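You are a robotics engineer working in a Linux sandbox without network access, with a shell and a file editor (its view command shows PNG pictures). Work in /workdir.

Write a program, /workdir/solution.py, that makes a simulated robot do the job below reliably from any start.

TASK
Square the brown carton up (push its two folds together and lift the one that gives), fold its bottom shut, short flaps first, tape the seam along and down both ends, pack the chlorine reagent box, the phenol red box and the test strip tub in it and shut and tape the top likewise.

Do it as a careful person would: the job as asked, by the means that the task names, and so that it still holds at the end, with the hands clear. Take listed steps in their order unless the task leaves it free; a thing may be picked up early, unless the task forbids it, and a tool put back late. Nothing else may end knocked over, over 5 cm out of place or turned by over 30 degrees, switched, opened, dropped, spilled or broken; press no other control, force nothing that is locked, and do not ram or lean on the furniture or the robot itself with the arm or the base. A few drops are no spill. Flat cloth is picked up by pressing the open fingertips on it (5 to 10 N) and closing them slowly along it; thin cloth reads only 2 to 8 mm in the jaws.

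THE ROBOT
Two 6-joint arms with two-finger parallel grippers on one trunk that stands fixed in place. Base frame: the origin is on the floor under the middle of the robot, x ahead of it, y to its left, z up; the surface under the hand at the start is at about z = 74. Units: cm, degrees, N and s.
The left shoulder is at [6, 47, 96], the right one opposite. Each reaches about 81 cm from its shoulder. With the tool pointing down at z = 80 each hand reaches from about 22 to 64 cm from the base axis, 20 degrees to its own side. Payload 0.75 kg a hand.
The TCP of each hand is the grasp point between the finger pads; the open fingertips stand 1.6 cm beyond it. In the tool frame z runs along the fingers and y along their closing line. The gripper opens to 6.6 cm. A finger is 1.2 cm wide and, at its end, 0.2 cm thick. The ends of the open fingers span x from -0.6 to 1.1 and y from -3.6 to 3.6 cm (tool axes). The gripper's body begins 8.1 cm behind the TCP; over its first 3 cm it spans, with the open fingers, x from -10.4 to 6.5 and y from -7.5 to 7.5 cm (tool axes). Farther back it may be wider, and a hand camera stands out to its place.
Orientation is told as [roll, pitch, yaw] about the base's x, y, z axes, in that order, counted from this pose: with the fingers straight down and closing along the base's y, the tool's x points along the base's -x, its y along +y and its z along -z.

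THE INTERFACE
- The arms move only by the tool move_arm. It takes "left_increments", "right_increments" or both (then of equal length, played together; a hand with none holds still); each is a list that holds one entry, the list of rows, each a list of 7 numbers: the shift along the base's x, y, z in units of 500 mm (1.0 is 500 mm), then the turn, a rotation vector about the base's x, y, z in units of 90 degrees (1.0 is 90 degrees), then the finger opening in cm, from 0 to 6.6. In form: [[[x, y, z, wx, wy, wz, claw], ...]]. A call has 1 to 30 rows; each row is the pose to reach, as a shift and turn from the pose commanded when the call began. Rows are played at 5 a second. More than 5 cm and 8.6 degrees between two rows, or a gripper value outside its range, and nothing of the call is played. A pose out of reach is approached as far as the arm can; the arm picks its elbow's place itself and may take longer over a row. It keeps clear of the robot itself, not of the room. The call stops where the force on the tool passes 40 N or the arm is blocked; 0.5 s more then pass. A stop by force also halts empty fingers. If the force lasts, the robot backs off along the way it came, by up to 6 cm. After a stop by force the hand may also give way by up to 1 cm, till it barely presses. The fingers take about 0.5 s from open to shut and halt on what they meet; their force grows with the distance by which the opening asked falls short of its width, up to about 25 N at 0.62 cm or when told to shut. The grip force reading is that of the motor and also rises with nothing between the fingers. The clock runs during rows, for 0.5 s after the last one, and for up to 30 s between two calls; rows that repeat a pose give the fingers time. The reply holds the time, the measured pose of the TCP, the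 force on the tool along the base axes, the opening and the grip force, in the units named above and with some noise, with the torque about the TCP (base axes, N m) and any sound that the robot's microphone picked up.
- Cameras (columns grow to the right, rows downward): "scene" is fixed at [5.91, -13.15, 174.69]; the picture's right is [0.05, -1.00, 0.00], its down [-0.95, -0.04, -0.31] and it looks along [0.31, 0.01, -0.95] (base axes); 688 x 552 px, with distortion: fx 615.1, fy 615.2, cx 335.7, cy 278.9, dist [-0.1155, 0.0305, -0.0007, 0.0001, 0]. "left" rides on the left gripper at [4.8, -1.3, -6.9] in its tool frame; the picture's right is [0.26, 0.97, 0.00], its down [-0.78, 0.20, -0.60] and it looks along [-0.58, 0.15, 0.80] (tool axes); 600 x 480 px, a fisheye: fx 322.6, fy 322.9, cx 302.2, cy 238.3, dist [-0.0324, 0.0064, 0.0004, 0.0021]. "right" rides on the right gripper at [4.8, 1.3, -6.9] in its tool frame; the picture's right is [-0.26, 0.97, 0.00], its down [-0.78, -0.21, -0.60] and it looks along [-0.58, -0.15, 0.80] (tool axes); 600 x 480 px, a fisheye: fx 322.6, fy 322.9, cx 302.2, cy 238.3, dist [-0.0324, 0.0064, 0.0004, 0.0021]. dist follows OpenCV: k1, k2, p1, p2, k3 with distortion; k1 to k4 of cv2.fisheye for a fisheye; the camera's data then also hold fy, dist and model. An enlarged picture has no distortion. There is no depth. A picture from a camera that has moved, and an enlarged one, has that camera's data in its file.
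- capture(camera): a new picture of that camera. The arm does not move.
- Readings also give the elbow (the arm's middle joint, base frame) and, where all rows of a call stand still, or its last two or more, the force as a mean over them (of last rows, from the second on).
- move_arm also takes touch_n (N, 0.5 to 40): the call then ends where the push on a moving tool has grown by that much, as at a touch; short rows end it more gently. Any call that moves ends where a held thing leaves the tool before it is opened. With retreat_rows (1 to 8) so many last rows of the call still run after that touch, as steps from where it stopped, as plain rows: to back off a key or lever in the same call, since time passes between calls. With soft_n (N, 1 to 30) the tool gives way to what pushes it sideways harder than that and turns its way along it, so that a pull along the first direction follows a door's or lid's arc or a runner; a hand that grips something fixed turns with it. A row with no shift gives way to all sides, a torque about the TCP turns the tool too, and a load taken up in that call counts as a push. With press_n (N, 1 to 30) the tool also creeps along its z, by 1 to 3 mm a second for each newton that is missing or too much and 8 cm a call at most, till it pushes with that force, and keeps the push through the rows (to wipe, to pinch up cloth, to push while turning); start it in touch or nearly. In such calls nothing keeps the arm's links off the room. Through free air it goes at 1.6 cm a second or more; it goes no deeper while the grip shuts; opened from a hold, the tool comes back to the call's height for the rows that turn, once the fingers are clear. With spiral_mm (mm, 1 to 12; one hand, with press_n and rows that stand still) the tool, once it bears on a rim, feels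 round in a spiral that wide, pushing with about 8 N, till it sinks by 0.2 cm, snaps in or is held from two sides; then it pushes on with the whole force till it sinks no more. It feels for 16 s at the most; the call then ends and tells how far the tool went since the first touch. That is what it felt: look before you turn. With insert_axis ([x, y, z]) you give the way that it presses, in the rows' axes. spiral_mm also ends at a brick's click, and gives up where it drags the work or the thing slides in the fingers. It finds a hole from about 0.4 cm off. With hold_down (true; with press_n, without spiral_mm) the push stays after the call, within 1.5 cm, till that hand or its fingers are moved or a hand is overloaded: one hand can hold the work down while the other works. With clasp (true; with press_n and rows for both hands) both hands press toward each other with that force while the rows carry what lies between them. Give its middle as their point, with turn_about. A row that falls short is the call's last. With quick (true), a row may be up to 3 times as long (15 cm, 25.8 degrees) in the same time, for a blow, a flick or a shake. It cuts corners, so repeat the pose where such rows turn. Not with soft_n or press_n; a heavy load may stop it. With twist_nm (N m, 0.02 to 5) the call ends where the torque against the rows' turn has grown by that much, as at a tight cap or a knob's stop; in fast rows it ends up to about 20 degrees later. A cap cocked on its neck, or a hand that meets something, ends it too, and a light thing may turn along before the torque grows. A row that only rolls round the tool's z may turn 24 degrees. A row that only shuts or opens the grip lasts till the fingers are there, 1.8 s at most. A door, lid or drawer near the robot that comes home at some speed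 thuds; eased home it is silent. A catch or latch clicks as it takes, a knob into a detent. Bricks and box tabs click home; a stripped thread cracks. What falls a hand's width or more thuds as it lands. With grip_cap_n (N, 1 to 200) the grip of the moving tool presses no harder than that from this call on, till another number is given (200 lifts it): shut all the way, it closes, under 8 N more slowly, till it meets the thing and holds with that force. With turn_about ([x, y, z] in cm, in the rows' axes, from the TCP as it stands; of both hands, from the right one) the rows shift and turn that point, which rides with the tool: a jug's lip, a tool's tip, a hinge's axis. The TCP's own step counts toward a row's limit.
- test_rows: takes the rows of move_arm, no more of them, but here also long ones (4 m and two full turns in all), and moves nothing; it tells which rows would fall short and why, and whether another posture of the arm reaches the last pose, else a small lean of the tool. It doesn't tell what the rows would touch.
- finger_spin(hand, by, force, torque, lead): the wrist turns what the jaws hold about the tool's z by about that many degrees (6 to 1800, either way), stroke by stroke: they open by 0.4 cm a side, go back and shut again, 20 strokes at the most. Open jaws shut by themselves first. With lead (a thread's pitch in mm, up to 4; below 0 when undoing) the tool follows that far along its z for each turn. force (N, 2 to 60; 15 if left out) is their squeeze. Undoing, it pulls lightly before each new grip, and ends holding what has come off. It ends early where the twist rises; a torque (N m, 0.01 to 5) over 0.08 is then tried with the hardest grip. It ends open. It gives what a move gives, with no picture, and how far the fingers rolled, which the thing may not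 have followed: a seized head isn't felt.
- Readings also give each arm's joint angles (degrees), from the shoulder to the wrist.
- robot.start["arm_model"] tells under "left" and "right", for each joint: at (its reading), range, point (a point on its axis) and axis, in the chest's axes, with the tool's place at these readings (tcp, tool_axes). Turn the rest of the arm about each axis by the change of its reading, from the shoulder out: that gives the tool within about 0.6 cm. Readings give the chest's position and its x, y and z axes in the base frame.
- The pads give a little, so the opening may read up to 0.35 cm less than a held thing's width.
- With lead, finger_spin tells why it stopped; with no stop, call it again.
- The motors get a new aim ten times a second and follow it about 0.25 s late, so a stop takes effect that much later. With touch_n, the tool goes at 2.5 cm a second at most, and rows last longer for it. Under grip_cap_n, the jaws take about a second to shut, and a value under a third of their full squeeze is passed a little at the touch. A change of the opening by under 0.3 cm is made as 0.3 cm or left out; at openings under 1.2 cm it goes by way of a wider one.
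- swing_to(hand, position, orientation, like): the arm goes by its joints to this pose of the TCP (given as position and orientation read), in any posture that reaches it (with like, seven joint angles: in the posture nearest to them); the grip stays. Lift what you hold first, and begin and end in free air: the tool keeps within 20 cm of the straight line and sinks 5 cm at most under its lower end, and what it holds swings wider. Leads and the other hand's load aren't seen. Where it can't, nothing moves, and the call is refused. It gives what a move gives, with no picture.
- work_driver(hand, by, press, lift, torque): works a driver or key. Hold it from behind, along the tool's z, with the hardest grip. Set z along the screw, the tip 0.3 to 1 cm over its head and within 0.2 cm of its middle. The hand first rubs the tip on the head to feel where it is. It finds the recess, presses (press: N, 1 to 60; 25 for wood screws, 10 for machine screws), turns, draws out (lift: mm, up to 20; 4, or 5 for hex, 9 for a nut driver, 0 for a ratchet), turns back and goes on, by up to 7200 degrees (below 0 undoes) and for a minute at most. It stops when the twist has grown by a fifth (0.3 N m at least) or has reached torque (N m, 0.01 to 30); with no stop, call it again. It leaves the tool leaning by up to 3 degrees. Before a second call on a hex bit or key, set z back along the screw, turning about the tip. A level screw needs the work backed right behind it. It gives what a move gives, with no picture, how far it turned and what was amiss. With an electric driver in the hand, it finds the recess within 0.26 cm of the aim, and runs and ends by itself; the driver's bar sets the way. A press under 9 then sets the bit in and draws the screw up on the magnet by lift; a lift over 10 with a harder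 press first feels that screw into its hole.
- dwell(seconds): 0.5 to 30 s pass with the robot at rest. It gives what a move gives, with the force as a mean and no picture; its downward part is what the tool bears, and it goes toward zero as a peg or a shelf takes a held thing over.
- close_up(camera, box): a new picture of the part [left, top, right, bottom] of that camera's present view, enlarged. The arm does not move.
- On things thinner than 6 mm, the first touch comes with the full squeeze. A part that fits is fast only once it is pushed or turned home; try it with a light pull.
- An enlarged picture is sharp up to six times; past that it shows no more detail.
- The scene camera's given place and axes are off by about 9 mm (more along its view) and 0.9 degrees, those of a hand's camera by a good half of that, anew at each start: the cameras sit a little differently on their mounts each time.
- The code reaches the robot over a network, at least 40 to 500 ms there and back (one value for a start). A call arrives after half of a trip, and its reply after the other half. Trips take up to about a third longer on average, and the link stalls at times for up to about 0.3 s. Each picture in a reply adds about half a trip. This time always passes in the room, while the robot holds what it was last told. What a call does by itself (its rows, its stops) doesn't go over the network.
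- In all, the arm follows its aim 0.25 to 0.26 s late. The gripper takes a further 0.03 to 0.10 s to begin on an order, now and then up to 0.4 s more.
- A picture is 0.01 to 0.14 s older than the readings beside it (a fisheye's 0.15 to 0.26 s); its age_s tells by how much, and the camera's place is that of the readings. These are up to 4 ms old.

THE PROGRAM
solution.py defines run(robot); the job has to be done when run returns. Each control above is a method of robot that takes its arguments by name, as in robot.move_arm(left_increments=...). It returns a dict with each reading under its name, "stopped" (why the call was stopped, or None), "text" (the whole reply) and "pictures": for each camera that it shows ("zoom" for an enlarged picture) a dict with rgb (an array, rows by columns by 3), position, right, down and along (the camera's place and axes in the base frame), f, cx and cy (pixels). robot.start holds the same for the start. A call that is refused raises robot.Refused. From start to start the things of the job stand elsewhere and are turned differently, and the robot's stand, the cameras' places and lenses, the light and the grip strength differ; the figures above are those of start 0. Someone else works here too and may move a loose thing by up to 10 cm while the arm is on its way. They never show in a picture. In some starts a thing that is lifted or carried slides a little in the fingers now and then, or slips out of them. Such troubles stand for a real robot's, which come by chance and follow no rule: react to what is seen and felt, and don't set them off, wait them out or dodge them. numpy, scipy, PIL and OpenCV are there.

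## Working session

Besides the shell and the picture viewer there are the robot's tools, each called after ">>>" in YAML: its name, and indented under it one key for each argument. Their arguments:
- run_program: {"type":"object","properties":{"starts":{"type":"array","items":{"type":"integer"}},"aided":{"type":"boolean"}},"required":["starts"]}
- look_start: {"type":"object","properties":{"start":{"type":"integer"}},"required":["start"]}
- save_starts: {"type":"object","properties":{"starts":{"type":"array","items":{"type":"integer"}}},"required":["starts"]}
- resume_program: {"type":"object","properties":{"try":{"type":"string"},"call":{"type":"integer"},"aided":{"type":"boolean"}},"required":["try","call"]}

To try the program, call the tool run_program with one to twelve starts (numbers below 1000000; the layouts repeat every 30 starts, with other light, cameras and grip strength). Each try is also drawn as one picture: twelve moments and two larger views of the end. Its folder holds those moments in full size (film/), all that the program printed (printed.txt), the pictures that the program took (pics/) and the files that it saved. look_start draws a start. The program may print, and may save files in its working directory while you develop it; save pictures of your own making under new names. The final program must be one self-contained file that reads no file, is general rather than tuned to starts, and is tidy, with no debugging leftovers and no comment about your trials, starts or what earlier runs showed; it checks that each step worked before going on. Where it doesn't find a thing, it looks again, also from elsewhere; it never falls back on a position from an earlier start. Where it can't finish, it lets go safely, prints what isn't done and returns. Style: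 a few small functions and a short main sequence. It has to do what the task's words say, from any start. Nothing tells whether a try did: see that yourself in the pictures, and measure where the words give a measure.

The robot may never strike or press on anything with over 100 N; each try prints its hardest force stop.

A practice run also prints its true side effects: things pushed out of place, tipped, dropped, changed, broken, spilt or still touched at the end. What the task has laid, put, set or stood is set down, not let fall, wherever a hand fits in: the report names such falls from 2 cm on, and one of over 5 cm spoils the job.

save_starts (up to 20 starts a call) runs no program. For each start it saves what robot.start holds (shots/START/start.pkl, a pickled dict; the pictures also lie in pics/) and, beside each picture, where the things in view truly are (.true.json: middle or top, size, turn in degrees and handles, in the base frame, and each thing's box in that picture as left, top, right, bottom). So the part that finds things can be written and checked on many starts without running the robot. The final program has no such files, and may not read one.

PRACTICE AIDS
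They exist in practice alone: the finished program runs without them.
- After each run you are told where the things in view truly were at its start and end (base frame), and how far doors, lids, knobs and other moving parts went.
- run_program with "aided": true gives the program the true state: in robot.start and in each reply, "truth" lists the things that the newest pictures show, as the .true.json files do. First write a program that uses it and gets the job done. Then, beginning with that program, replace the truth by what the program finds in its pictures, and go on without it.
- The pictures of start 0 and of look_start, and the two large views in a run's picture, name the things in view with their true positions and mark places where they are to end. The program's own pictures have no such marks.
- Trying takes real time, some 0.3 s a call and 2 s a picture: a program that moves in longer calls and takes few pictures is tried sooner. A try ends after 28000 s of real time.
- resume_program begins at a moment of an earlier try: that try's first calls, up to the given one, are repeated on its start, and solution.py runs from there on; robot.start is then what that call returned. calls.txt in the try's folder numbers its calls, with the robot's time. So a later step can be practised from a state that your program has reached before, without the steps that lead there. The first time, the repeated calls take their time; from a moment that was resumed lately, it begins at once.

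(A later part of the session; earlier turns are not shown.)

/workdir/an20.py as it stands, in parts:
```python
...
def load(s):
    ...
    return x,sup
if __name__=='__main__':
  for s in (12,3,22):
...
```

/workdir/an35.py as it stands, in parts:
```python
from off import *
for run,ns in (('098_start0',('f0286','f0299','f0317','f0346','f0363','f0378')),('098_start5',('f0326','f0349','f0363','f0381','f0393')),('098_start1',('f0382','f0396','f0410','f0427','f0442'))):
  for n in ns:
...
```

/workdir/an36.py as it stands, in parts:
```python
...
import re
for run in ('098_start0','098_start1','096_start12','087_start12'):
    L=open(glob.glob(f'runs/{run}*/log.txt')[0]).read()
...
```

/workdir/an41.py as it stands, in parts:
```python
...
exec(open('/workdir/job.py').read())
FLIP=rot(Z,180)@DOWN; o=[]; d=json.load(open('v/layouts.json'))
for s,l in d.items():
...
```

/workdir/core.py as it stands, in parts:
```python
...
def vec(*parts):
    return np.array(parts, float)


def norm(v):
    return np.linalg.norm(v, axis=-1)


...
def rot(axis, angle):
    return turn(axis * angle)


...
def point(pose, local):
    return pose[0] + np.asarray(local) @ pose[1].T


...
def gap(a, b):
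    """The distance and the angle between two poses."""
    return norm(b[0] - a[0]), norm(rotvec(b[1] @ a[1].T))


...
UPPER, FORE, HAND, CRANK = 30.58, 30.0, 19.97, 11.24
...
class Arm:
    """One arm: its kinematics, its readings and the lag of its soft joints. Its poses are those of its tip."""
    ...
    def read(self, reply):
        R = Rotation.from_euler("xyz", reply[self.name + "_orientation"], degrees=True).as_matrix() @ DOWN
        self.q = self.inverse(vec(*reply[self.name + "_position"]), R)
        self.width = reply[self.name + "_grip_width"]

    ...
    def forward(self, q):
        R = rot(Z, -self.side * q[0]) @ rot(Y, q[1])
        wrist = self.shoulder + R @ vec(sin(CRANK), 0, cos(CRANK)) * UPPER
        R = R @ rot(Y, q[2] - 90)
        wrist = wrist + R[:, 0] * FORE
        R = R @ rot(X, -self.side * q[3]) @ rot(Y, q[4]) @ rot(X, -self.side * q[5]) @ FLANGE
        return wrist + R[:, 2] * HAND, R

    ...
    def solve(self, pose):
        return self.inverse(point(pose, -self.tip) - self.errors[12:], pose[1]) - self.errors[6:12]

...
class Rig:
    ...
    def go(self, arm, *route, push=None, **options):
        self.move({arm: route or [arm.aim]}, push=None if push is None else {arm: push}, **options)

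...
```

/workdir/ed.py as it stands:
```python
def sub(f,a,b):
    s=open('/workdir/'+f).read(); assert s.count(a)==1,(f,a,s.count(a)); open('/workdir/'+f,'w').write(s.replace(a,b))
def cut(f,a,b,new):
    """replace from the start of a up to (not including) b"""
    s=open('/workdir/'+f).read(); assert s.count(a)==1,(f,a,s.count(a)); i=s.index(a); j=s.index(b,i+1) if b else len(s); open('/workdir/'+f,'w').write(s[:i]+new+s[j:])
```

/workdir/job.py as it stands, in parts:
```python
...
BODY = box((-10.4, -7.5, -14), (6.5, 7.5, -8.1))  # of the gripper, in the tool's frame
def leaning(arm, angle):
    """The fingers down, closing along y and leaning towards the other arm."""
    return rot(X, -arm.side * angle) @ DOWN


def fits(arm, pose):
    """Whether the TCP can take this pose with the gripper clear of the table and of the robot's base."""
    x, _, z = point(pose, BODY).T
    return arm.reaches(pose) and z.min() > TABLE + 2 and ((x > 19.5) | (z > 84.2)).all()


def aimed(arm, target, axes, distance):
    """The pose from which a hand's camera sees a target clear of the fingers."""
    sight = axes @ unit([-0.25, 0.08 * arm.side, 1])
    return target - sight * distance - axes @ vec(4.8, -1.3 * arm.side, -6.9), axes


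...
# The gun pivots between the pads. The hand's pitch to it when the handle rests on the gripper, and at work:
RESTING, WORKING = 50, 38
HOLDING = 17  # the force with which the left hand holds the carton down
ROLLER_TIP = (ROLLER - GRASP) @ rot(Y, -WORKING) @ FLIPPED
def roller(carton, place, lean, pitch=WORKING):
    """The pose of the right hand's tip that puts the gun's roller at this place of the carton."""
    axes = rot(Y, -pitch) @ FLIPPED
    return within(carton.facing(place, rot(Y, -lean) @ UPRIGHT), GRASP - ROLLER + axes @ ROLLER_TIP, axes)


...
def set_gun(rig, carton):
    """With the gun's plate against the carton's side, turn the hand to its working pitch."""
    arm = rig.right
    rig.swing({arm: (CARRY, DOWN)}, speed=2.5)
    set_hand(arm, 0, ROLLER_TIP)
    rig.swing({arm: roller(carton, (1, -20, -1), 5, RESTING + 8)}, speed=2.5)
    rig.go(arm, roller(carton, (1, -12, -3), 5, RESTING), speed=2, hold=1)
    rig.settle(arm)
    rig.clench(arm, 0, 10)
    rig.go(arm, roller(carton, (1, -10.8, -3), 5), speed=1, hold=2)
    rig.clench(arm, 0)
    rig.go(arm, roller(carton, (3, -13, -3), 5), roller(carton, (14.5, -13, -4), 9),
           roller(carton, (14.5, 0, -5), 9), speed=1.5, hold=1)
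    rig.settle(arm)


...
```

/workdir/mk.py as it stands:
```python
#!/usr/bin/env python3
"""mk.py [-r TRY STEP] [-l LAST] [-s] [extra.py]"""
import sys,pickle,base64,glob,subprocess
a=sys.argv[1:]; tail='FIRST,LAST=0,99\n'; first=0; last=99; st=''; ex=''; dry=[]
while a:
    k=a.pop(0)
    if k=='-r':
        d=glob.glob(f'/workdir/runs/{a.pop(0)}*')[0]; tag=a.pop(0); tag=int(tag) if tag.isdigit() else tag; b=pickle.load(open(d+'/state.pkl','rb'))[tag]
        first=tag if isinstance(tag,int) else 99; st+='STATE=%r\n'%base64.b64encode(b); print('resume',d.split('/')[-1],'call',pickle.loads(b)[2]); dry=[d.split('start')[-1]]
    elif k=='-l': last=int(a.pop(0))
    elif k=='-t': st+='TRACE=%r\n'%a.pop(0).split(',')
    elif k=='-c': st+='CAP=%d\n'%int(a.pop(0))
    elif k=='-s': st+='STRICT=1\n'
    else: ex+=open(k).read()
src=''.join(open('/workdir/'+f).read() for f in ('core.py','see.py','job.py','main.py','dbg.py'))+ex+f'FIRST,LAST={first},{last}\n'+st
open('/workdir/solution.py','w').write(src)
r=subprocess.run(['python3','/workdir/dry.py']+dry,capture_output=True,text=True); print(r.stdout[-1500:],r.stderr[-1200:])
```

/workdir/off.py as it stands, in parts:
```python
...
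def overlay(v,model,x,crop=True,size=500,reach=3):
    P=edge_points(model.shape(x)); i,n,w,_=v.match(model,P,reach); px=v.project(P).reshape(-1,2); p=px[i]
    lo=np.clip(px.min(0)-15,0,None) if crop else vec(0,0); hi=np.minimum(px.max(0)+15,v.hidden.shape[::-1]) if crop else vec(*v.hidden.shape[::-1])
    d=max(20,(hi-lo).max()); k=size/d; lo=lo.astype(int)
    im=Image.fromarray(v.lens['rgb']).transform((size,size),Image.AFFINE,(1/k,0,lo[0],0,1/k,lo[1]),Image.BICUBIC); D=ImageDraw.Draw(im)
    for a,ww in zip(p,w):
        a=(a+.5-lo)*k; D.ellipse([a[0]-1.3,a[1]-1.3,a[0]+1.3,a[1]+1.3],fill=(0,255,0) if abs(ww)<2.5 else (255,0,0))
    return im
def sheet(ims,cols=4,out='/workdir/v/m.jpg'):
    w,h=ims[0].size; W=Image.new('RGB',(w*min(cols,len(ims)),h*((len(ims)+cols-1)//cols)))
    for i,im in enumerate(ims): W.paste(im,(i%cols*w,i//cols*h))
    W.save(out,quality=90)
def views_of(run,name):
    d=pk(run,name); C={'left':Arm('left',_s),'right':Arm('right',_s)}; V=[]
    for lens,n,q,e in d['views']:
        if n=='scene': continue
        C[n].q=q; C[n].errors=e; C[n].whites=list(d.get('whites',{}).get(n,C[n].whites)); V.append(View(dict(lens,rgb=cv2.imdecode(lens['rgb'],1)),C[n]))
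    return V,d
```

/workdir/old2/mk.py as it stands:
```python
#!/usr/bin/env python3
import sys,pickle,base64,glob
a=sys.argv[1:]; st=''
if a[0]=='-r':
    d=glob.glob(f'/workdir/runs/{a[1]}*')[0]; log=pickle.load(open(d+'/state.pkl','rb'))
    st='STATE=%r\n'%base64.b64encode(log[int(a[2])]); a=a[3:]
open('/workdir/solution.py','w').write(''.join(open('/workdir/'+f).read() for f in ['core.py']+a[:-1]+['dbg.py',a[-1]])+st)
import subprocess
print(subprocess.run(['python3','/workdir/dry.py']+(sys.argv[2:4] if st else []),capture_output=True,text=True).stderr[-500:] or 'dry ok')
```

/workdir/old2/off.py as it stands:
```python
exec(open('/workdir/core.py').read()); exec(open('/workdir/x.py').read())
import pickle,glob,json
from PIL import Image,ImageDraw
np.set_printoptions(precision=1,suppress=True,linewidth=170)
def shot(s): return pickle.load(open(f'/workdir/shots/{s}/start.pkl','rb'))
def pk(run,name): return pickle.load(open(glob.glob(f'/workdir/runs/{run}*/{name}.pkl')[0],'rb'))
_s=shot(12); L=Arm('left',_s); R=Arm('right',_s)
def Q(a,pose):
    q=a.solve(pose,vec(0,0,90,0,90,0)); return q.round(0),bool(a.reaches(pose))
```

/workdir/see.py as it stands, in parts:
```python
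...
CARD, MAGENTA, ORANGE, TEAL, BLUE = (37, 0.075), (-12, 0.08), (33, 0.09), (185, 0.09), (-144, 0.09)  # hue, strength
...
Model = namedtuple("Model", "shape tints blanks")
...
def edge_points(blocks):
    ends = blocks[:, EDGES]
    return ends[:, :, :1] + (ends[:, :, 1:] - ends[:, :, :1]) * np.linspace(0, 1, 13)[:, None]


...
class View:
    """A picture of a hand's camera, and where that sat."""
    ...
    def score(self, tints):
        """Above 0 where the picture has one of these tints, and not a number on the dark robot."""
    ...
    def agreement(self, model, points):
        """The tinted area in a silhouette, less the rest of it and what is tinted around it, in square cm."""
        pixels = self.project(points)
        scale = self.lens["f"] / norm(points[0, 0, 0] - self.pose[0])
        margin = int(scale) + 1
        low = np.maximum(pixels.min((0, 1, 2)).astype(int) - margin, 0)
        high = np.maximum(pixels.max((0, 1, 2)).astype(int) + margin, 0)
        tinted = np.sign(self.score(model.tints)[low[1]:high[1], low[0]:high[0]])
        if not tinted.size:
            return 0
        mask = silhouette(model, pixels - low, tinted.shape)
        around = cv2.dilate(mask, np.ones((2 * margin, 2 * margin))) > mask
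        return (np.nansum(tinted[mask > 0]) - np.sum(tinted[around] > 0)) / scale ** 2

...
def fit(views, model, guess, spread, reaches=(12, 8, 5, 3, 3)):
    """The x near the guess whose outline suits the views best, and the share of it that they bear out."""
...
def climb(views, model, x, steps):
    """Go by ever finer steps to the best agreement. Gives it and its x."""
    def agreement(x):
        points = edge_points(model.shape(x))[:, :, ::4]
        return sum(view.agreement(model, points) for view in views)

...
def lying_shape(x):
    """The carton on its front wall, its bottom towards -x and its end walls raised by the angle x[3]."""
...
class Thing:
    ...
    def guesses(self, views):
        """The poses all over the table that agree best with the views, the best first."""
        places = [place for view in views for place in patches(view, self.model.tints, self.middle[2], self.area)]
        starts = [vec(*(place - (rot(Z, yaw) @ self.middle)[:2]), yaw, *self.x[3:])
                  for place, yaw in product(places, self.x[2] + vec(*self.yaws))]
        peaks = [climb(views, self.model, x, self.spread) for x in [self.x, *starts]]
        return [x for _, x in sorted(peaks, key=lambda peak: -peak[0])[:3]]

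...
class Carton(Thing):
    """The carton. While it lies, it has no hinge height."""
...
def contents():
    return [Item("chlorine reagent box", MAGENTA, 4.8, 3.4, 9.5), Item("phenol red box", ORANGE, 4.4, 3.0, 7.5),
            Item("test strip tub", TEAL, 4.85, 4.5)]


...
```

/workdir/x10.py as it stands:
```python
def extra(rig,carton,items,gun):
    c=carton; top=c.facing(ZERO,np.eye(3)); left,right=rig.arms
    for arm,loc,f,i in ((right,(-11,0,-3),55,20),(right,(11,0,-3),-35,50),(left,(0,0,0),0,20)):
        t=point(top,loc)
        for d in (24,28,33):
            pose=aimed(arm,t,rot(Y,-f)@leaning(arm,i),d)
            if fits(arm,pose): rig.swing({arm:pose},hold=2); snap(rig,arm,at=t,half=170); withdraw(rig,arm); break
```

```bash
cd /workdir; python3 - <<'E'
from ed import *
sub('job.py','RESTING, WORKING = 50, 38\n','RESTING, WORKING = 50, 42\nCREEP = 4  # how far that pitch grows when the roller is pressed on the far wall\n')
sub('job.py','rig.go(arm, roller(carton, (1, -10.8, -3), 5), speed=1, hold=2)','rig.go(arm, roller(carton, (1, -10.6, -3), 5, WORKING - CREEP), speed=1, hold=2)')
s=open('x10.py').read().replace('def extra(rig,carton,items,gun):','def tape_shots(rig,carton):')
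s+='''
_to=turn_over
def turn_over(rig,carton): tape_shots(rig,carton); _to(rig,carton)
def extra(rig,carton,items,gun): tape_shots(rig,carton)
'''
open('x10.py','w').write(s)
E
python3 mk.py -r 108 8 -s -c 420 x1.py x10.py 2>&1 | tail -8
```

```text
resume 108_start1 call 530
1
 dry
 ['[724] == end t=0']
 [542] CLEAR left ['swing', 'pl', 'play'] [41.2 12 86.8] 77.2 35.8 52.1
 [542] CLEAR right ['swing', 'pl', 'play'] [32 -23.7 86.8] 77.2 21.1 37.4
 
```

>>> resume_program:
  try: "108_start1"
  call: 530
  aided: true

```text
start 1: the program ran to its end; ended at 1099 s after 101 calls; force stops 0; side effects: none; picture: runs/109_start1/film.png
truly, at the start (base frame, cm): brown carton middle [39.1, -16.7, 74.2], turned -90.0 degrees; chlorine reagent box middle [30.0, 9.6, 75.7], turned 127.0 degrees; brown carton inside top [34.6, -16.7, 81.8], turned -90.0 degrees; phenol red box middle [43.3, 10.4, 75.5], turned -88.0 degrees; test strip tub middle [54.2, -1.8, 76.2], turned 62.0 degrees; brown carton back wall middle [39.1, -31.7, 75.1], turned to 178.0 degrees (shut 90.0, open 0.0); brown carton back top flap middle [48.0, -31.7, 75.1], turned to 0.0 degrees (shut 90.0, open 0.0); brown carton back bottom flap middle [30.2, -31.7, 75.1], turned to 0.0 degrees (shut 90.0, open 0.0); brown carton left bottom flap middle [30.6, -13.2, 74.8], turned to 0.0 degrees (shut 90.0, open 0.0); brown carton front top flap middle [48.0, -16.7, 74.2], turned to 0.0 degrees (shut 90.0, open 0.0); brown carton left wall middle [39.1, -13.2, 74.8], turned to 2.0 degrees (shut 90.0, open 0.0); brown carton left top flap middle [47.6, -13.2, 74.8], turned to 0.0 degrees (shut 90.0, open 0.0); brown carton front bottom flap middle [30.2, -16.7, 74.2], turned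 to 0.0 degrees (shut 90.0, open 0.0); blue tape gun middle [40.5, -58.8, 76.9], turned 10.0 degrees; leaflet middle [76.0, -24.2, 87.3], turned -90.0 degrees
truly, at the end (base frame, cm): brown carton middle [36.1, -9.5, 79.2], turned 180.0 degrees; chlorine reagent box middle [27.2, 16.3, 75.7], turned -179.0 degrees; brown carton inside top [36.1, -1.8, 74.8], turned 180.0 degrees; phenol red box middle [54.9, 19.0, 75.5], turned -3.0 degrees; test strip tub middle [53.6, 26.4, 76.2], turned 82.0 degrees; brown carton front top flap middle [36.1, -9.5, 88.1], turned to -0.2 degrees (shut 90.0, open 0.0); brown carton right top flap middle [25.2, -1.7, 87.7], turned to -0.0 degrees (shut 90.0, open 0.0); brown carton left top flap middle [47.5, -1.8, 87.7], turned to 1.2 degrees (shut 90.0, open 0.0); side brush middle [38.0, 89.1, 75.2], turned -94.0 degrees; brown carton back top flap middle [36.6, 5.8, 88.1], turned to 1.4 degrees (shut 90.0, open 0.0); brown carton right wall middle [25.2, -1.7, 79.2], turned to 91.6 degrees (shut 90.0, open 0.0); brown carton front bottom flap middle [36.1, -5.6, 74.2], turned to 90.2 degrees (shut 90.0, open 0.0); brown carton left wall middle [47.5, -1.8, 79.2], turned to 91.6 degrees (shut 90.0, open 0.0)
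truly, parts that move: brown carton back wall turns from 90 (shut) to 0 (open) degrees: 178 at the start, 88.4 to 178 on the way, 88.4 at the end; brown carton back top flap turns from 90 (shut) to 0 (open) degrees: 0 at the start, -1.2 to 1.4 on the way, 1.4 at the end; brown carton back bottom flap turns from 90 (shut) to 0 (open) degrees: 0 at the start, 0 to 90.3 on the way, 90.3 at the end; brown carton left bottom flap turns from 90 (shut) to 0 (open) degrees: 0 at the start, 0 to 90 on the way, 90 at the end; brown carton front top flap turns from 90 (shut) to 0 (open) degrees: 0 at the start, -0.2 to 2 on the way, -0.2 at the end; brown carton left wall turns from 90 (shut) to 0 (open) degrees: 2 at the start, 2 to 91.6 on the way, 91.6 at the end; brown carton left top flap turns from 90 (shut) to 0 (open) degrees: 0 at the start, 0 to 1.2 on the way, 1.2 at the end; brown carton front bottom flap turns from 90 (shut) to 0 (open) degrees: 0 at the start, 0 to 90.3 on the way, 90.2 at the end
```

```bash
cd /workdir; grep -v '|' runs/109*/log.txt | cut -c1-170
```

```text
[530] == 8 turn the carton over t=969
[549] find carton lr [36.6 -5.9 76.1 93 88 88 92 93.4] err [-0.1 -0.1 0] s0.89 moved 0.0 W=92 bb=90 bt=1 fb=90 lb=90 lt=1 rb=90
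[564] == 9 pack the chlorine reagent box t=1031
[568] find carton lr [36.3 -1.9 -90.9 88.9 3.5 1.3 4.5 4.7] err [-0 -0.1 -0.6] s0.96 moved 0.7 W=92 bb=90 bt=1 fb=90 lb=90 lt=1 rb=90
[570] filled 0.0
[572] find chlori l [27.1 16.3 180.5] err [-0.1 0 -0.5] s0.93 moved 0.2
[577] TEXT ["left hand out of reach, approached as far as the arm can: row 9 (row 9: the arm would meet the robot's body; short by 0.3 cm and 5.0 degrees)"]
[580] find chlori llll [27.1 16.4 181.1] err [-0.1 0.1 0.1] s0.86 moved 0.1
[581] TEXT ['left hand out of reach, approached as far as the arm can: row 1 (row 1: joint 5 at its end (1 is at the shoulder); short by 1.9 cm and 2.0 degrees)']
[582] NOT FOUND phenol red box 0.0 [54.9 19 -3]
[584] find phenol l [14.6 29 270.7] err [-40.3 10 -86.3] s0.55 moved 41.9
[585] TEXT ["left hand out of reach, approached as far as the arm can: row 5 (row 5: the arm would meet the robot's body; short by 2.1 cm and 0.0 degrees)"]
[587] TEXT ["left hand out of reach, approached as far as the arm can: row 7 (row 7: the arm would meet the robot's body; short by 1.2 cm and 3.0 degrees)"]
[589] TEXT ['left hand out of reach, approached as far as the arm can: row 10 (row 10: joint 5 at its end (1 is at the shoulder); short by 0.8 cm and 5.0 degrees)']
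[590] TEXT ["left hand out of reach, approached as far as the arm can: row 2 (row 2: the arm would meet the robot's body; short by 0.8 cm and 2.0 degrees)"]
[592] TEXT ['left hand out of reach, approached as far as the arm can: row 2 (row 2: joint 5 at its end (1 is at the shoulder); short by 1.9 cm and 5.0 degrees)']
[593] NOT FOUND phenol red box 0.0 [54.9 19 -3]
[594] TEXT ['left hand out of reach, approached as far as the arm can: row 1 (row 1: joint 5 at its end (1 is at the shoulder); short by 2.8 cm and 4.0 degrees)']
[595] NOT FOUND phenol red box 0.0 [54.9 19 -3]
[596] TEXT ['left hand out of reach, approached as far as the arm can: row 1 (row 1: joint 5 at its end (1 is at the shoulder); short by 3.8 cm and 0.0 degrees)']
[597] NOT FOUND phenol red box 0.0 [54.9 19 -3]
[598] TEXT ['left hand out of reach, approached as far as the arm can: row 1 (row 1: joint 5 at its end (1 is at the shoulder); short by 3.0 cm and 0.0 degrees)']
[599] NOT FOUND phenol red box 0.0 [54.9 19 -3]
[600] TEXT ["left hand out of reach, approached as far as the arm can: row 4 (row 4: the arm would meet the robot's body; short by 2.4 cm and 0.0 degrees)"]
[601] NOT FOUND phenol red box 0.0 [54.9 19 -3]
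[602] TEXT ['left hand out of reach, approached as far as the arm can: row 2 (row 2: joint 5 at its end (1 is at the shoulder); short by 3.1 cm and 2.0 degrees)']
[603] NOT FOUND phenol red box 0.0 [54.9 19 -3]
[604] TEXT ["left hand out of reach, approached as far as the arm can: row 1 (row 1: the arm would meet the robot's body; short by 0.6 cm and 0.0 degrees)"]
[605] NOT FOUND phenol red box 0.0 [54.9 19 -3]
[606] TEXT ["left hand out of reach, approached as far as the arm can: row 1 (row 1: the arm would meet the robot's body; short by 3.0 cm and 0.0 degrees)"]
[607] NOT FOUND phenol red box 0.0 [54.9 19 -3]
[608] TEXT ['left hand out of reach, approached as far as the arm can: row 1 (row 1: joint 5 at its end (1 is at the shoulder); short by 0.6 cm and 0.0 degrees)']
[609] NOT FOUND phenol red box 0.0 [54.9 19 -3]
[611] NOT FOUND phenol red box 0.0 [54.9 19 -3]
[612] TEXT ["left hand out of reach, approached as far as the arm can: row 2 (row 2: the arm would meet the robot's body; short by 1.9 cm and 0.0 degrees)"]
[613] NOT FOUND phenol red box 0.0 [54.9 19 -3]
[614] TEXT ["left hand out of reach, approached as far as the arm can: row 1 (row 1: the arm would meet the robot's body; short by 1.3 cm and 7.0 degrees)"]
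[615] NOT FOUND phenol red box 0.0 [54.9 19 -3]
[616] TEXT ["left hand out of reach, approached as far as the arm can: row 1 (row 1: the arm would meet the robot's body; short by 3.9 cm and 2.0 degrees)"]
[617] NOT FOUND phenol red box 0.0 [54.9 19 -3]
[618] TEXT ["left hand out of reach, approached as far as the arm can: row 1 (row 1: the arm would meet the robot's body; short by 3.2 cm and 1.0 degrees)"]
[619] NOT FOUND phenol red box 0.0 [54.9 19 -3]
[620] TEXT ["left hand out of reach, approached as far as the arm can: row 1 (row 1: the arm would meet the robot's body; short by 3.5 cm and 1.0 degrees)"]
[621] NOT FOUND phenol red box 0.0 [54.9 19 -3]
[622] TEXT ['left hand out of reach, approached as far as the arm can: row 1 (row 1: joint 5 at its end (1 is at the shoulder); short by 0.9 cm and 0.0 degrees)']
[623] NOT FOUND phenol red box 0.0 [54.9 19 -3]
[624] TEXT ['left hand out of reach, approached as far as the arm can: row 1 (row 1: joint 5 at its end (1 is at the shoulder); short by 1.8 cm and 1.0 degrees)']
[625] NOT FOUND phenol red box 0.0 [54.9 19 -3]
[625] NOT FOUND phenol red box 0.0 [54.9 19 -3]
[626] TEXT ['left hand out of reach, approached as far as the arm can: row 1 (row 1: joint 5 at its end (1 is at the shoulder); short by 3.7 cm and 6.0 degrees)']
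[627] NOT FOUND phenol red box 0.0 [54.9 19 -3]
[629] NOT FOUND phenol red box 0.0 [54.9 19 -3]
[629] NOT FOUND phenol red box 0.0 [54.9 19 -3]
[630] TEXT ['left hand out of reach, approached as far as the arm can: row 2 (row 2: joint 5 at its end (1 is at the shoulder); short by 1.0 cm and 0.0 degrees)']
[631] NOT FOUND phenol red box 0.0 [54.9 19 -3]
[631] NOT FOUND phenol red box 0.0 [54.9 19 -3]
[631] TROUBLE the phenol red box is nowhere to be seen ['pack', 'clear_table', 'search']
[631] L[12.9 66.9 95.8] e[-32.7 43.1 -7.8] F[-4 -2 2] R[33.7 -28.7 111.8] e[0 -0.2 1] F[0 0 -1] C[36.1, -9.5, 79.2] y180 t90 W=92 bb=90 bt=1 fb=90 lb=90 lt=1 rb=90
```

```bash
cd /workdir; sed -n '575,582p' runs/109*/calls.txt | cut -c1-200; cat > an42.py <<'E'
from off import *
exec(open('/workdir/job.py').read())
for f,i in [(0, 25), (0, 55), (35, 10), (0, -5)]:
    pose=aimed(L,vec(27.1,16.3,74),rot(Y,-f)@leaning(L,i),38); print(f,i,fits(L,pose),pose[0].round(0),'wrist',point(pose,-Z*HAND).round(0),L.solve(pose).round(0))
E
python3 an42.py; ./ms 109 'a0*' 3
```

```text
575 1049.9 s move_arm
576 1050.1 s capture
577 1052.7 s move_arm
578 1052.9 s capture
579 1055.5 s move_arm
580 1055.7 s capture
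581 1056.9 s move_arm
582 1057.1 s capture
0 25 True [ 23.  27. 102.] wrist [ 23.  36. 120.] [ 34. -29. 129.  22.  67.  27.]
0 55 True [23. 40. 92.] wrist [ 23.  56. 104.] [-29. -12. 151.  47.  80. -54.]
35 10 True [ 6. 20. 96.] wrist [ -5.  23. 112.] [115. -12. 131. -38.  71. 128.]
0 -5 True [ 23.  12. 104.] wrist [ 23.  10. 123.] [66.  9. 84. -2. 92. 66.]
3
```

View /workdir/v/m.jpg

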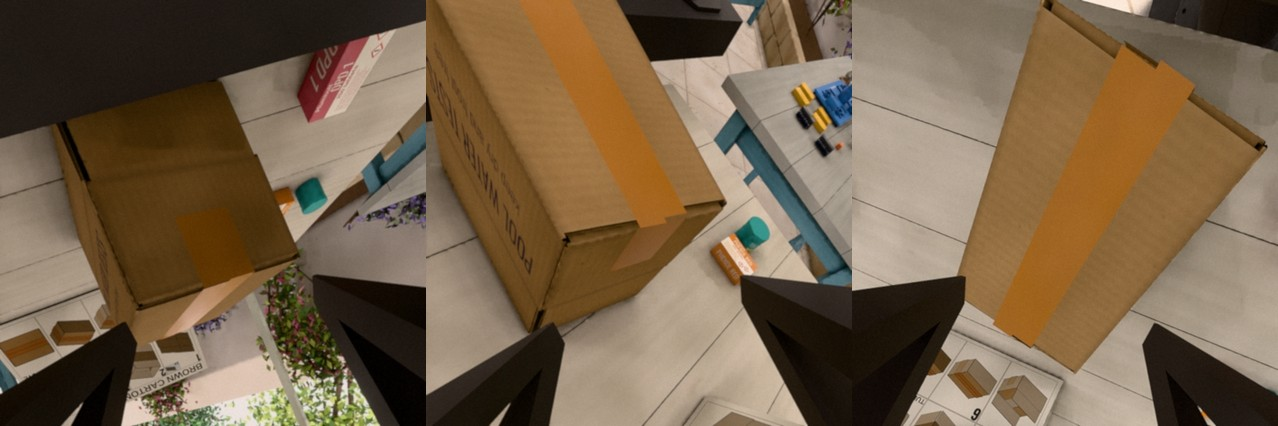

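```bash
cd /workdir; grep -h TEXT runs/0[0-9]*/log.txt | sed 's/^\[[0-9]*\] //' | sed -E 's/[0-9]+\.[0-9]+/N/g; s/row [0-9]+/row K/g' | sort | uniq -c | sort -rn | cut -c1-230 | head; grep -l "out of reach" runs/*/printed.txt | head -3; grep -n -B1 -A3 TEXT runs/098_start1/log.txt | cut -c1-170 | head -30
```

```text
     65 TEXT ["left hand out of reach, approached as far as the arm can: row K (row K: the arm would meet the robot's body; short by N cm and N degrees)"]
     21 TEXT ['left hand out of reach, approached as far as the arm can: row K (row K: joint 5 at its end (1 is at the shoulder); short by N cm and N degrees)']
      1 TEXT ['right hand out of reach, approached as far as the arm can: row K (row K: joint 2 at its end (1 is at the shoulder); short by N cm and N degrees)']
      1 TEXT ['left hand out of reach, approached as far as the arm can: row K (row K: joint 2 at its end (1 is at the shoulder); short by N cm and N degrees)']
runs/046_start12/printed.txt
runs/047_start12/printed.txt
```

```bash
cd /workdir; for s in 1 0 5; do echo "## $s"; awk '/== 2 /{p=1} /== 3 /{p=0} p' runs/098_start$s/log.txt | cut -c1-130 | grep -v "^.*L\[" | head -22; done
```

```text
## 1
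[132] == 2 slide the carton into place t=239
[136] find carton lr [39 -17 -0.4 0.7] err [-0.1 -0.3 -0.4] s0.95 moved 0.0 W=2
[150] find carton lr [49.8 -3 -30.4 0.8] err [-0 -0.2 -0.4] s0.98 moved 17.6 W=2
[165] find carton lr [49.7 -1.5 -27 0.8] err [-0.1 1.3 3] s0.98 moved 1.5 W=2
[180] find carton lr [49.7 -0.9 -25.9 0.9] err [-0.1 1.9 4.1] s0.98 moved 0.6 W=2
[193] find carton lr [47.7 -1.1 -16.5 1] err [-2.1 1.7 13.5] s0.98 moved 2.1 W=2
[212] find carton lr [45.6 -1 -5 0.9] err [-0 -0.2 0] s0.98 moved 2.1 W=2
[227] TROUBLE the carton does not slide into place ['drag']
[237] find carton lr [44.1 1.7 -4.6 0.9] err [0 -0.2 0.4] s0.98 moved 3.1 W=2
[255] find carton lr [44.9 -1.6 -0.6 0.9] err [-0.1 -0.2 -0.6] s0.98 moved 3.4 W=2
## 0
[115] == 2 slide the carton into place t=194
[119] find carton lr [35.5 -12.9 -17.6 1.8] err [0.7 -0.2 -0.6] s0.97 moved 0.1 W=2
[139] find carton lr [42.2 -4 -12.3 1.4] err [0.8 -0.4 -0.3] s0.97 moved 11.1 W=2
[157] find carton lr [44.8 -1.4 -1 1.3] err [0.9 -0.5 -1] s0.98 moved 3.7 W=2
## 5
[120] == 2 slide the carton into place t=235
[124] find carton lr [36.1 -23.7 11.5 0] err [-0.5 -0.6 -0.5] s0.96 moved 0.2 W=2
[139] find carton lr [42.3 -0.9 8.1 0] err [-0.2 -0.7 -0.9] s0.83 moved 23.7 W=2
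[158] find carton lr [44 -2 0.7 0.3] err [-0.6 -0.6 -0.3] s0.82 moved 2.0 W=2
```

```bash
cd /workdir; grep -n "joint 2" runs/0[0-9]*/log.txt | cut -c1-200; grep -n "==" runs/098_start28/log.txt; sed -n 1,22p runs/098_start28/log.txt | cut -c1-170; cat an34.py
```

```text
runs/069_start12/log.txt:185:[397] TEXT ['right hand out of reach, approached as far as the arm can: row 10 (row 10: joint 2 at its end (1 is at the shoulder); short by 0.8 cm and 2.0 degrees)']
runs/096_start12/log.txt:27:[610] TEXT ['left hand out of reach, approached as far as the arm can: row 2 (row 2: joint 2 at its end (1 is at the shoulder); short by 3.7 cm and 0.0 degrees)']
1:[0] == 0 find the carton t=0
13:[110] == 1 set the items aside t=225
[0] == 0 find the carton t=0
[52] calib 0.12 21 L [-0.2 0.2 -0.2 -0.1 -0.3 -0 -0 -0 0.1 3.6 2.3 0 0 0.1 0.1] R [0.1 0.1 0.1 -0.1 0.2 -0.1 0.1 -0.4 -0.7 -2.9 -1 -3.2 -0 0 0.2]
[52] calib 0.12 21 L [-0.2 0.2 -0.2 -0.1 -0.3 -0 -0 -0 0.1 3.6 2.3 0 0 0.1 0.1] R [0.1 0.1 0.1 -0.1 0.2 -0.1 0.1 -0.4 -0.7 -2.9 -1 -3.2 -0 0 0.2]
[52] calib 0.31 21 L [-0.6 0.1 0 0 -0.4 -0.1 -0.1 1 1.3 3.8 1.8 4.1 -0.1 0.4 -0.2] R [-0.1 0.4 0.3 0 -0.1 0 -0.2 -0 0.3 -3.5 -0.5 1.5 0.1 -0.4 -0]
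[52] calib 0.12 21 L [-0.2 0.2 -0.2 -0.1 -0.3 -0 -0 -0 0.1 3.6 2.3 0 0 0.1 0.1] R [0.1 0.1 0.1 -0.1 0.2 -0.1 0.1 -0.4 -0.7 -2.9 -1 -3.2 -0 0 0.2]
[52] calib 0.1 21 L [-0.2 -0.2 0.1 0 -0.2 0.1 -0.1 0.1 -0.1 0.4 2.4 -3.6 0.3 0 -0.2] R [0.1 0 -0.1 0.1 0.1 -0.1 0.8 -0 -0.1 -2.2 -0.4 -1.7 -0.3 0 -0]
[52] TROUBLE the pictures of the carton do not agree ['calibrate']
[52] L[29.7 51.9 104.2] e[-0.3 -0.1 0.2] F[1 -0 -0] R[29.9 -52.1 104.4] e[-0.1 -0.1 0.4] F[4 -1 -4] C[34.4, -10.8, 74.2] y-56 t0 W=2
[110] calib 0.36 21 L [-0.5 0.1 0.3 0.2 -0.4 -0.2 -1.3 0.5 0.2 4.3 1.9 5.7 0.9 -0.6 0.2] R [-0.1 0.5 -0 0.1 0 -0 1 -0.2 0.3 -3.7 -0.8 1.4 -0.9 0.6 0.5]
[110] calib 0.36 21 L [-0.5 0.1 0.3 0.2 -0.5 -0.2 -1.7 0.5 0.2 4.3 1.9 6 0.9 -0.5 0.1] R [0.1 0.3 -0 -0.2 -0.2 0 0.6 -0.3 -0.1 -3.6 -0.4 1.8 -0.9 0.5 0.3]
[110] calib 0.32 21 L [-0.6 0.2 0 0.1 -0.3 -0.1 0.2 1 1.5 3.7 1.9 3.8 -0.1 0.4 -0] R [-0.3 0.1 -0.1 -0.1 0.1 0 0.1 0.2 0.4 -3.5 -0.8 0.9 0.1 -0.4 -0]
[110] calib 0.92 21 L [-0.7 0.1 1.2 0 -0.6 -0.1 -1.3 -0.1 0.1 4.2 2 4.8 0.8 -0.3 -0.1] R [0.2 0.1 -0.3 -0.4 -0.2 0 0.5 -0.1 0.1 -3.7 -0.9 1.5 -0.8 0.3 0.2]
[110] == 1 set the items aside t=225
[112] find chlori l [28.3 16.2 238.2] err [-0 -0.4 1.2] s0.85 moved 32.5
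[120] find chlori llll [28.3 16.1 237] err [0 -0.5 0] s0.86 moved 0.1
[122] find phenol l [39.1 33.3 95.1] err [0.1 -0.5 -0.9] s0.87 moved 51.4
[130] find phenol llll [39.1 33.2 95] err [0.1 -0.6 -1] s0.84 moved 0.1
[132] find test s l [50.1 10.2 84] err [-0 -0.8 0] s0.84 moved 51.1
[138] find test s lll [50.1 10.4 87.6] err [0 -0.6 0] s0.93 moved 0.2
[141] find chlori l [28.3 16.1 237.1] err [-0 -0.5 0.1] s0.83 moved 0.1
[156] find chlori l [27.3 15.8 0.3] err [-0.1 -0.6 -0.7] s0.75 moved 0.3
[159] find phenol l [36.4 32.9 275] err [-2.6 -0.9 179] s0.84 moved 2.7
from off import *
import sys
AE=vec(*[0.35]*6,.6,.6,.6,2,2,2,.5,.5,.5)
rng=np.random.default_rng(1)
for run in ('071_start28','070_start28','069_start28','067_start17','071_start5'):
  V,d=views_of(run,'calib'); t=d['known']['brown carton']; arms={v.arm.name:v.arm for v in V}
  def shape(x):
    arms['left'].errors,arms['right'].errors=np.split(x[3:],2); return lying_shape([*x[:3],2])
  T=vec(*t['centre'][:2],t['yaw']+90); print(run,T,len(V))
  c=Carton()
  for k in range(3):
    for a in arms.values(): a.errors=np.zeros(15)
    g0=T+rng.normal(0,1,3)*(4,4,12)
    _,g=climb(V,c.model,vec(*g0,2),vec(2,2,8,0))
    x,s=fit(V,Model(shape,(CARD,),0),np.r_[g[:3],np.zeros(30)],np.r_[5,5,8,AE,AE],(50,40,30,30,20,20,12,12,8,5,3,3)); print(g0,g,x[:3],s)
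```

```bash
cd /workdir; ls runs/098_start28/pics | head -8; cat > an43.py <<'E'
from off import *
import sys
def raw(f):
    j=json.load(open(f.replace('.png','.json'))); c=j.get('camera',j)
    return dict({k:(np.array(v) if isinstance(v,list) else v) for k,v in c.items()},rgb=np.array(Image.open(f).convert('RGB')))
def first_views(run,n=3):
    fs=[f for f in sorted(glob.glob(f'runs/{run}/pics/*_right.png')) if not f.split('/')[-1].startswith('000')][:n]
    R=Arm('right',_s); return [View(raw(f),R) for f in fs]
if __name__=='__main__':
  lay=json.load(open('v/layouts.json')); ims=[]
  for run in ('098_start28','098_start5','098_start0','098_start1'):
    V=first_views(run); c=Carton(); t0=time.time(); G=c.guesses(V); print(run,lay[run.split('start')[1]]['carton'],[g.round(0) for g in G],round(time.time()-t0,1))
    if '28' in run: ims+=[overlay(v,c.model,G[0],crop=False,size=420) for v in V]
  sheet(ims,3)
E
python3 an43.py
```

```text
000_left.json
000_left.png
000_right.json
000_right.png
000_scene.json
000_scene.png
004_right.json
004_right.pngTraceback (most recent call last):
  File "/workdir/an43.py", line 12, in <module>
    V=first_views(run); c=Carton(); t0=time.time(); G=c.guesses(V); print(run,lay[run.split('start')[1]]['carton'],[g.round(0) for g in G],round(time.time()-t0,1))
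  File "/workdir/an43.py", line 8, in first_views
    R=Arm('right',_s); return [View(raw(f),R) for f in fs]
                  ^^
NameError: name '_s' is not defined. Did you mean: 'fs'?
```

View /workdir/v/m.jpg

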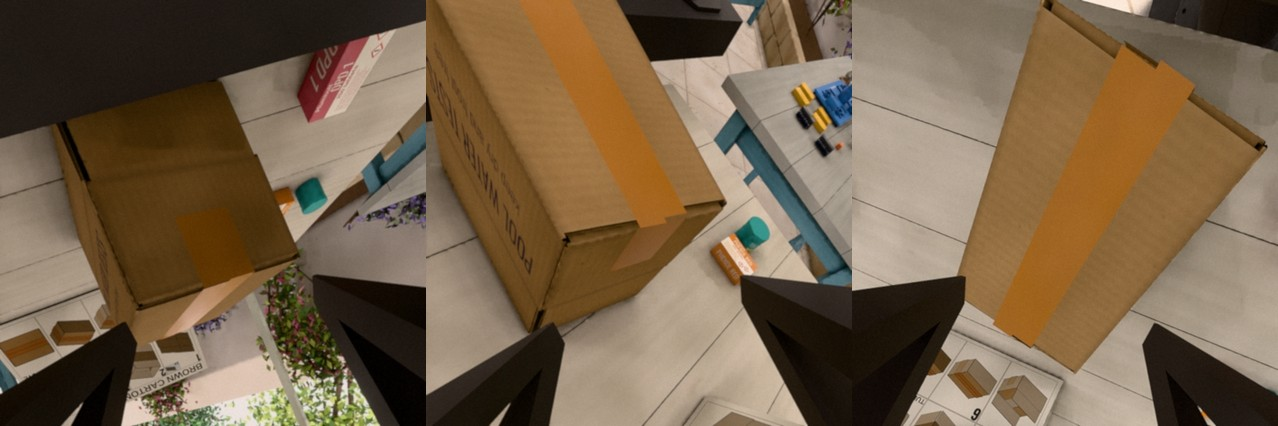

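```bash
cd /workdir; sed -i "s/Arm('right',_s); return/Arm('right',shot(12)); return/" an43.py; python3 an43.py
```

```text
098_start28 [34.4, -10.8, 34.0] [array([ 45.,  -7., -52.,  26.]), array([ 44.,  -6., -50.,  26.]), array([33., -8., 32.,  8.])] 3.6
098_start5 [36.6, -23.1, 12.0] [array([ 35., -17.,  10.,  11.]), array([ 35., -16.,  10.,  11.]), array([ 34., -16.,  12.,  11.])] 4.5
098_start0 [34.8, -12.7, -17.0] [array([ 32., -10., -18.,  11.]), array([ 32., -11., -18.,  14.]), array([ 32., -11., -18.,  14.])] 4.8
098_start1 [39.1, -16.7, 0.0] [array([ 39., -14.,   2.,   8.]), array([ 39., -14.,   2.,   8.]), array([ 39., -14.,   2.,   8.])] 3.1
```

```bash
cd /workdir; python3 - <<'E'
from ed import *
sub('see.py','scale = self.lens["f"] / norm(points[0, 0, 0] - self.pose[0])','scale = self.lens["f"] / norm(points.mean((0, 1, 2)) - self.pose[0])')
E
cat > an44.py <<'E'
from an43 import *
AE=vec(*[0.35]*6,.6,.6,.6,2,2,2,.5,.5,.5); lay=json.load(open('v/layouts.json'))
for run in ('098_start28','098_start5','098_start0','098_start1','071_start28','067_start17'):
    c=Carton()
    if run.startswith('098'):
        V=first_views(run); c.spread[3]=0; G=c.guesses(V); c.x=G[0]; print(run,lay[run.split('start')[1]]['carton'],[g.round(0) for g in G])
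    else: c.x[:3]=lay[run.split('start')[1]]['carton']+vec(2,3,0); print(run,c.x)
    V,d=views_of(run,'calib'); arms={v.arm.name:v.arm for v in V}
    for a in arms.values(): a.errors=np.zeros(15)
    def shape(x):
        arms['left'].errors,arms['right'].errors=np.split(x[3:],2); return lying_shape([*x[:3],2])
    middle=point(c.pose,c.middle); t0=time.time()
    peaks=[climb(V,c.model,vec(*(middle-rot(Z,yaw)@c.middle)[:2],yaw,2),vec(2,2,8,0)) for yaw in (0,25,-25,50,-50)]
    print('  ',[(round(a),g[:3].round(0)) for a,g in peaks],round(time.time()-t0))
    g=max(peaks,key=lambda p:p[0])[1]; t0=time.time()
    x,s=fit(V,Model(shape,(CARD,),0),np.r_[g[:3],np.zeros(30)],np.r_[5,5,8,AE,AE],(50,40,30,30,20,20,12,12,8,5,3,3)); print('  ',x[:3],round(s,2),round(time.time()-t0))
E
python3 an44.py
```

```text
098_start28 [34.4, -10.8, 34.0] [array([33., -8., 34.,  2.]), array([33., -8., 34.,  2.]), array([33., -9., 36.,  2.])]
   [(8841, array([35., -9., 34.])), (8838, array([35., -9., 35.])), (8844, array([35., -9., 35.])), (8848, array([35., -9., 34.])), (8849, array([35., -9., 34.]))] 18
   [ 34.36 -10.98  33.36] 0.91 6
098_start5 [36.6, -23.1, 12.0] [array([ 35., -18.,  12.,   2.]), array([ 35., -18.,  12.,   2.]), array([ 35., -18.,  12.,   2.])]
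   [(7359, array([ 38., -22.,  16.])), (7361, array([ 38., -22.,  15.])), (7359, array([ 38., -22.,  15.])), (7357, array([ 38., -22.,  16.])), (7356, array([ 38., -22.,  16.]))] 11
   [ 35.96 -23.59  11.99] 0.98 4
098_start0 [34.8, -12.7, -17.0] [array([ 32., -11., -16.,   2.]), array([ 32., -11., -16.,   2.]), array([ 32., -11., -16.,   2.])]
   [(5391, array([ 33., -13., -14.])), (5402, array([ 33., -13., -17.])), (5407, array([ 33., -13., -17.])), (4900, array([ 28., -12.,   6.])), (5403, array([ 33., -13., -18.]))] 8
   [ 35.62 -13.09 -17.4 ] 0.94 3
098_start1 [39.1, -16.7, 0.0] [array([ 39., -14.,   4.,   2.]), array([ 39., -14.,   4.,   2.]), array([ 39., -14.,   4.,   2.])]
   [(10394, array([ 39., -17.,   4.])), (10343, array([ 39., -16.,   5.])), (10318, array([ 39., -17.,   3.])), (10339, array([ 39., -17.,   4.])), (10339, array([ 39., -16.,   4.]))] 13
   [ 39.06 -16.97  -0.14] 0.98 5
071_start28 [36.4 -7.8 34.   2. ]
   [(8543, array([35., -9., 34.])), (8528, array([34., -8., 33.])), (8539, array([34., -9., 35.])), (8529, array([34., -9., 36.])), (6961, array([37., -7.,  6.]))] 18
   [ 34.42 -10.95  33.28] 0.91 5
067_start17 [ 40.5 -25.6   9.    2. ]
   [(8635, array([ 39., -30.,  10.])), (8638, array([ 39., -30.,   9.])), (8651, array([ 38., -30.,  11.])), (8659, array([ 38., -30.,  10.])), (8601, array([ 39., -30.,   8.]))] 12
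   [ 38.37 -28.29   8.96] 0.97 5
```

```bash
cd /workdir; cat > an45.py <<'E'
from off import *
V,d=views_of('098_start28','f0159'); it=contents()[1]; x0=d['x']; t=d['known']['phenol red box']; print(x0,t['centre'],t['yaw'])
a=fit(V,it.model,x0,it.spread); print(a); it.x=x0; G=it.guesses(V); F=[fit(V,it.model,g,it.spread) for g in G]; print(F)
for x in (a[0],F[0][0]): print(V[0].agreement(it.model,edge_points(it.model.shape(x))[:,:,::4]))
s=V[0].score(it.model.tints); ims=[overlay(V[0],it.model,x,size=400) for x in (a[0],F[0][0])]
ims.append(Image.fromarray(np.uint8(np.nan_to_num(np.clip(s*800+128,0,255)))).convert('RGB').resize((400,400)))
sheet(ims,3)
E
python3 an45.py; sed -n 22,30p runs/098_start28/log.txt | cut -c1-150
```

```text
[39.05 33.22 95.02] [39.0, 33.8, 75.5] 96.0
(array([39.05, 33.13, 95.36]), np.float64(0.7301428795696352))
[(array([ 36.4 ,  32.88, 275.02]), np.float64(0.7568444823089658)), (array([39.05, 33.13, 95.36]), np.float64(0.7301428795696352)), (array([ 36.4 ,  32.88, 275.08]), np.float64(0.7961048135913799))]
11.904886793884726
13.280512572919369
[159] find phenol l [36.4 32.9 275] err [-2.6 -0.9 179] s0.84 moved 2.7
[159] TROUBLE the phenol red box was moved ['clear_table', '__enter__', 'holding']
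[159] L[38.9 33 88.7] e[-0.1 -0.2 0.1] F[6 -3 -2] R[30.2 -52.1 104.4] e[0.2 -0.1 0.4] F[-1 0 -0] C[34.4, -10.8, 74.2] y-56 t0 W=2
[167] find chlori l [27.2 16 0.4] err [-0.2 -0.4 -0.6] s0.73 moved 0.2
[172] TEXT ["left hand out of reach, approached as far as the arm can: row 7 (row 7: the arm would meet the robot's body; short by 0.4 cm and 6.0 degr
[175] find chlori llll [27.5 15.9 0.1] err [0.1 -0.5 -0.9] s0.88 moved 0.2
[176] TEXT ['left hand out of reach, approached as far as the arm can: row 2 (row 2: joint 5 at its end (1 is at the shoulder); short by 2.9 cm and 2.
[177] find phenol l [37 32.8 275.1] err [-2 -1 179.1] s0.88 moved 0.6
[178] TEXT ['left hand out of reach, approached as far as the arm can: row 1 (row 1: joint 5 at its end (1 is at the shoulder); short by 0.9 cm and 0.
```

View /workdir/v/m.jpg

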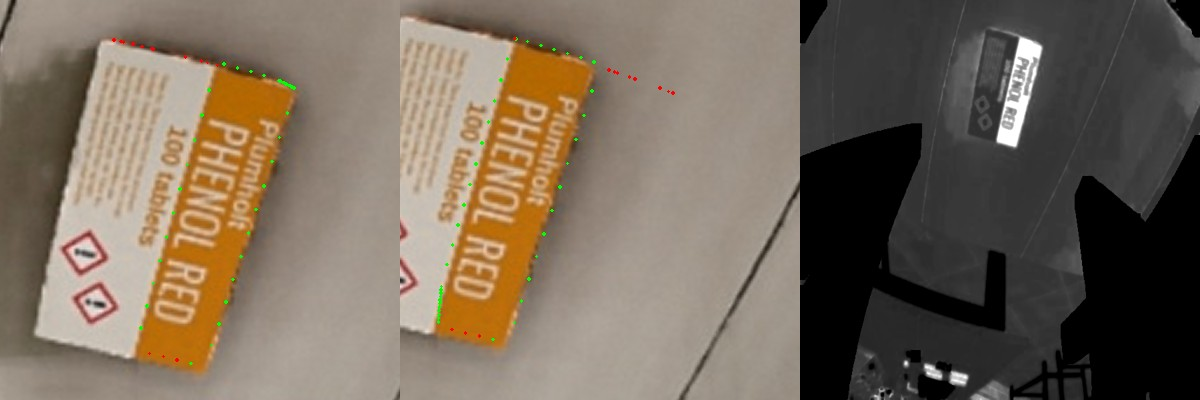

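```bash
cd /workdir; cat >> an42.py <<'E'
a,b=[L.solve(aimed(L,vec(27.1,16.3,74),rot(Y,-f)@leaning(L,i),38)) for f,i in ((0,55),(35,10))]
way=np.linspace(a,b,11); steps=[gap(L.forward(x),L.forward(y)) for x,y in zip(way,way[1:])]; n=int(np.ceil(10*np.max(steps/vec(4,7.2)))); print(n)
for i,q in enumerate(np.linspace(a,b,n+1)[:14:2]):
    P=L.forward(q); B=point(P,BODY); print(2*i,q.round(0),P[0].round(0),round(norm((P[0]-L.shoulder)[:2])),norm((B-L.shoulder)[:,:2]).min().round(0))
E
python3 an42.py | tail -8
```

```text
27
0 [-29. -12. 151.  47.  80. -54.] [23. 40. 92.] 18 10.0
2 [-18. -12. 150.  41.  79. -41.] [21. 38. 92.] 17 10.0
4 [ -8. -12. 148.  34.  79. -27.] [19. 38. 91.] 16 9.0
6 [  3. -12. 147.  28.  78. -14.] [17. 37. 90.] 15 9.0
8 [ 14. -12. 145.  22.  77.  -0.] [16. 37. 90.] 14 9.0
10 [ 24. -12. 144.  15.  77.  13.] [16. 37. 90.] 14 9.0
12 [ 35. -12. 142.   9.  76.  27.] [16. 37. 89.] 14 9.0
```

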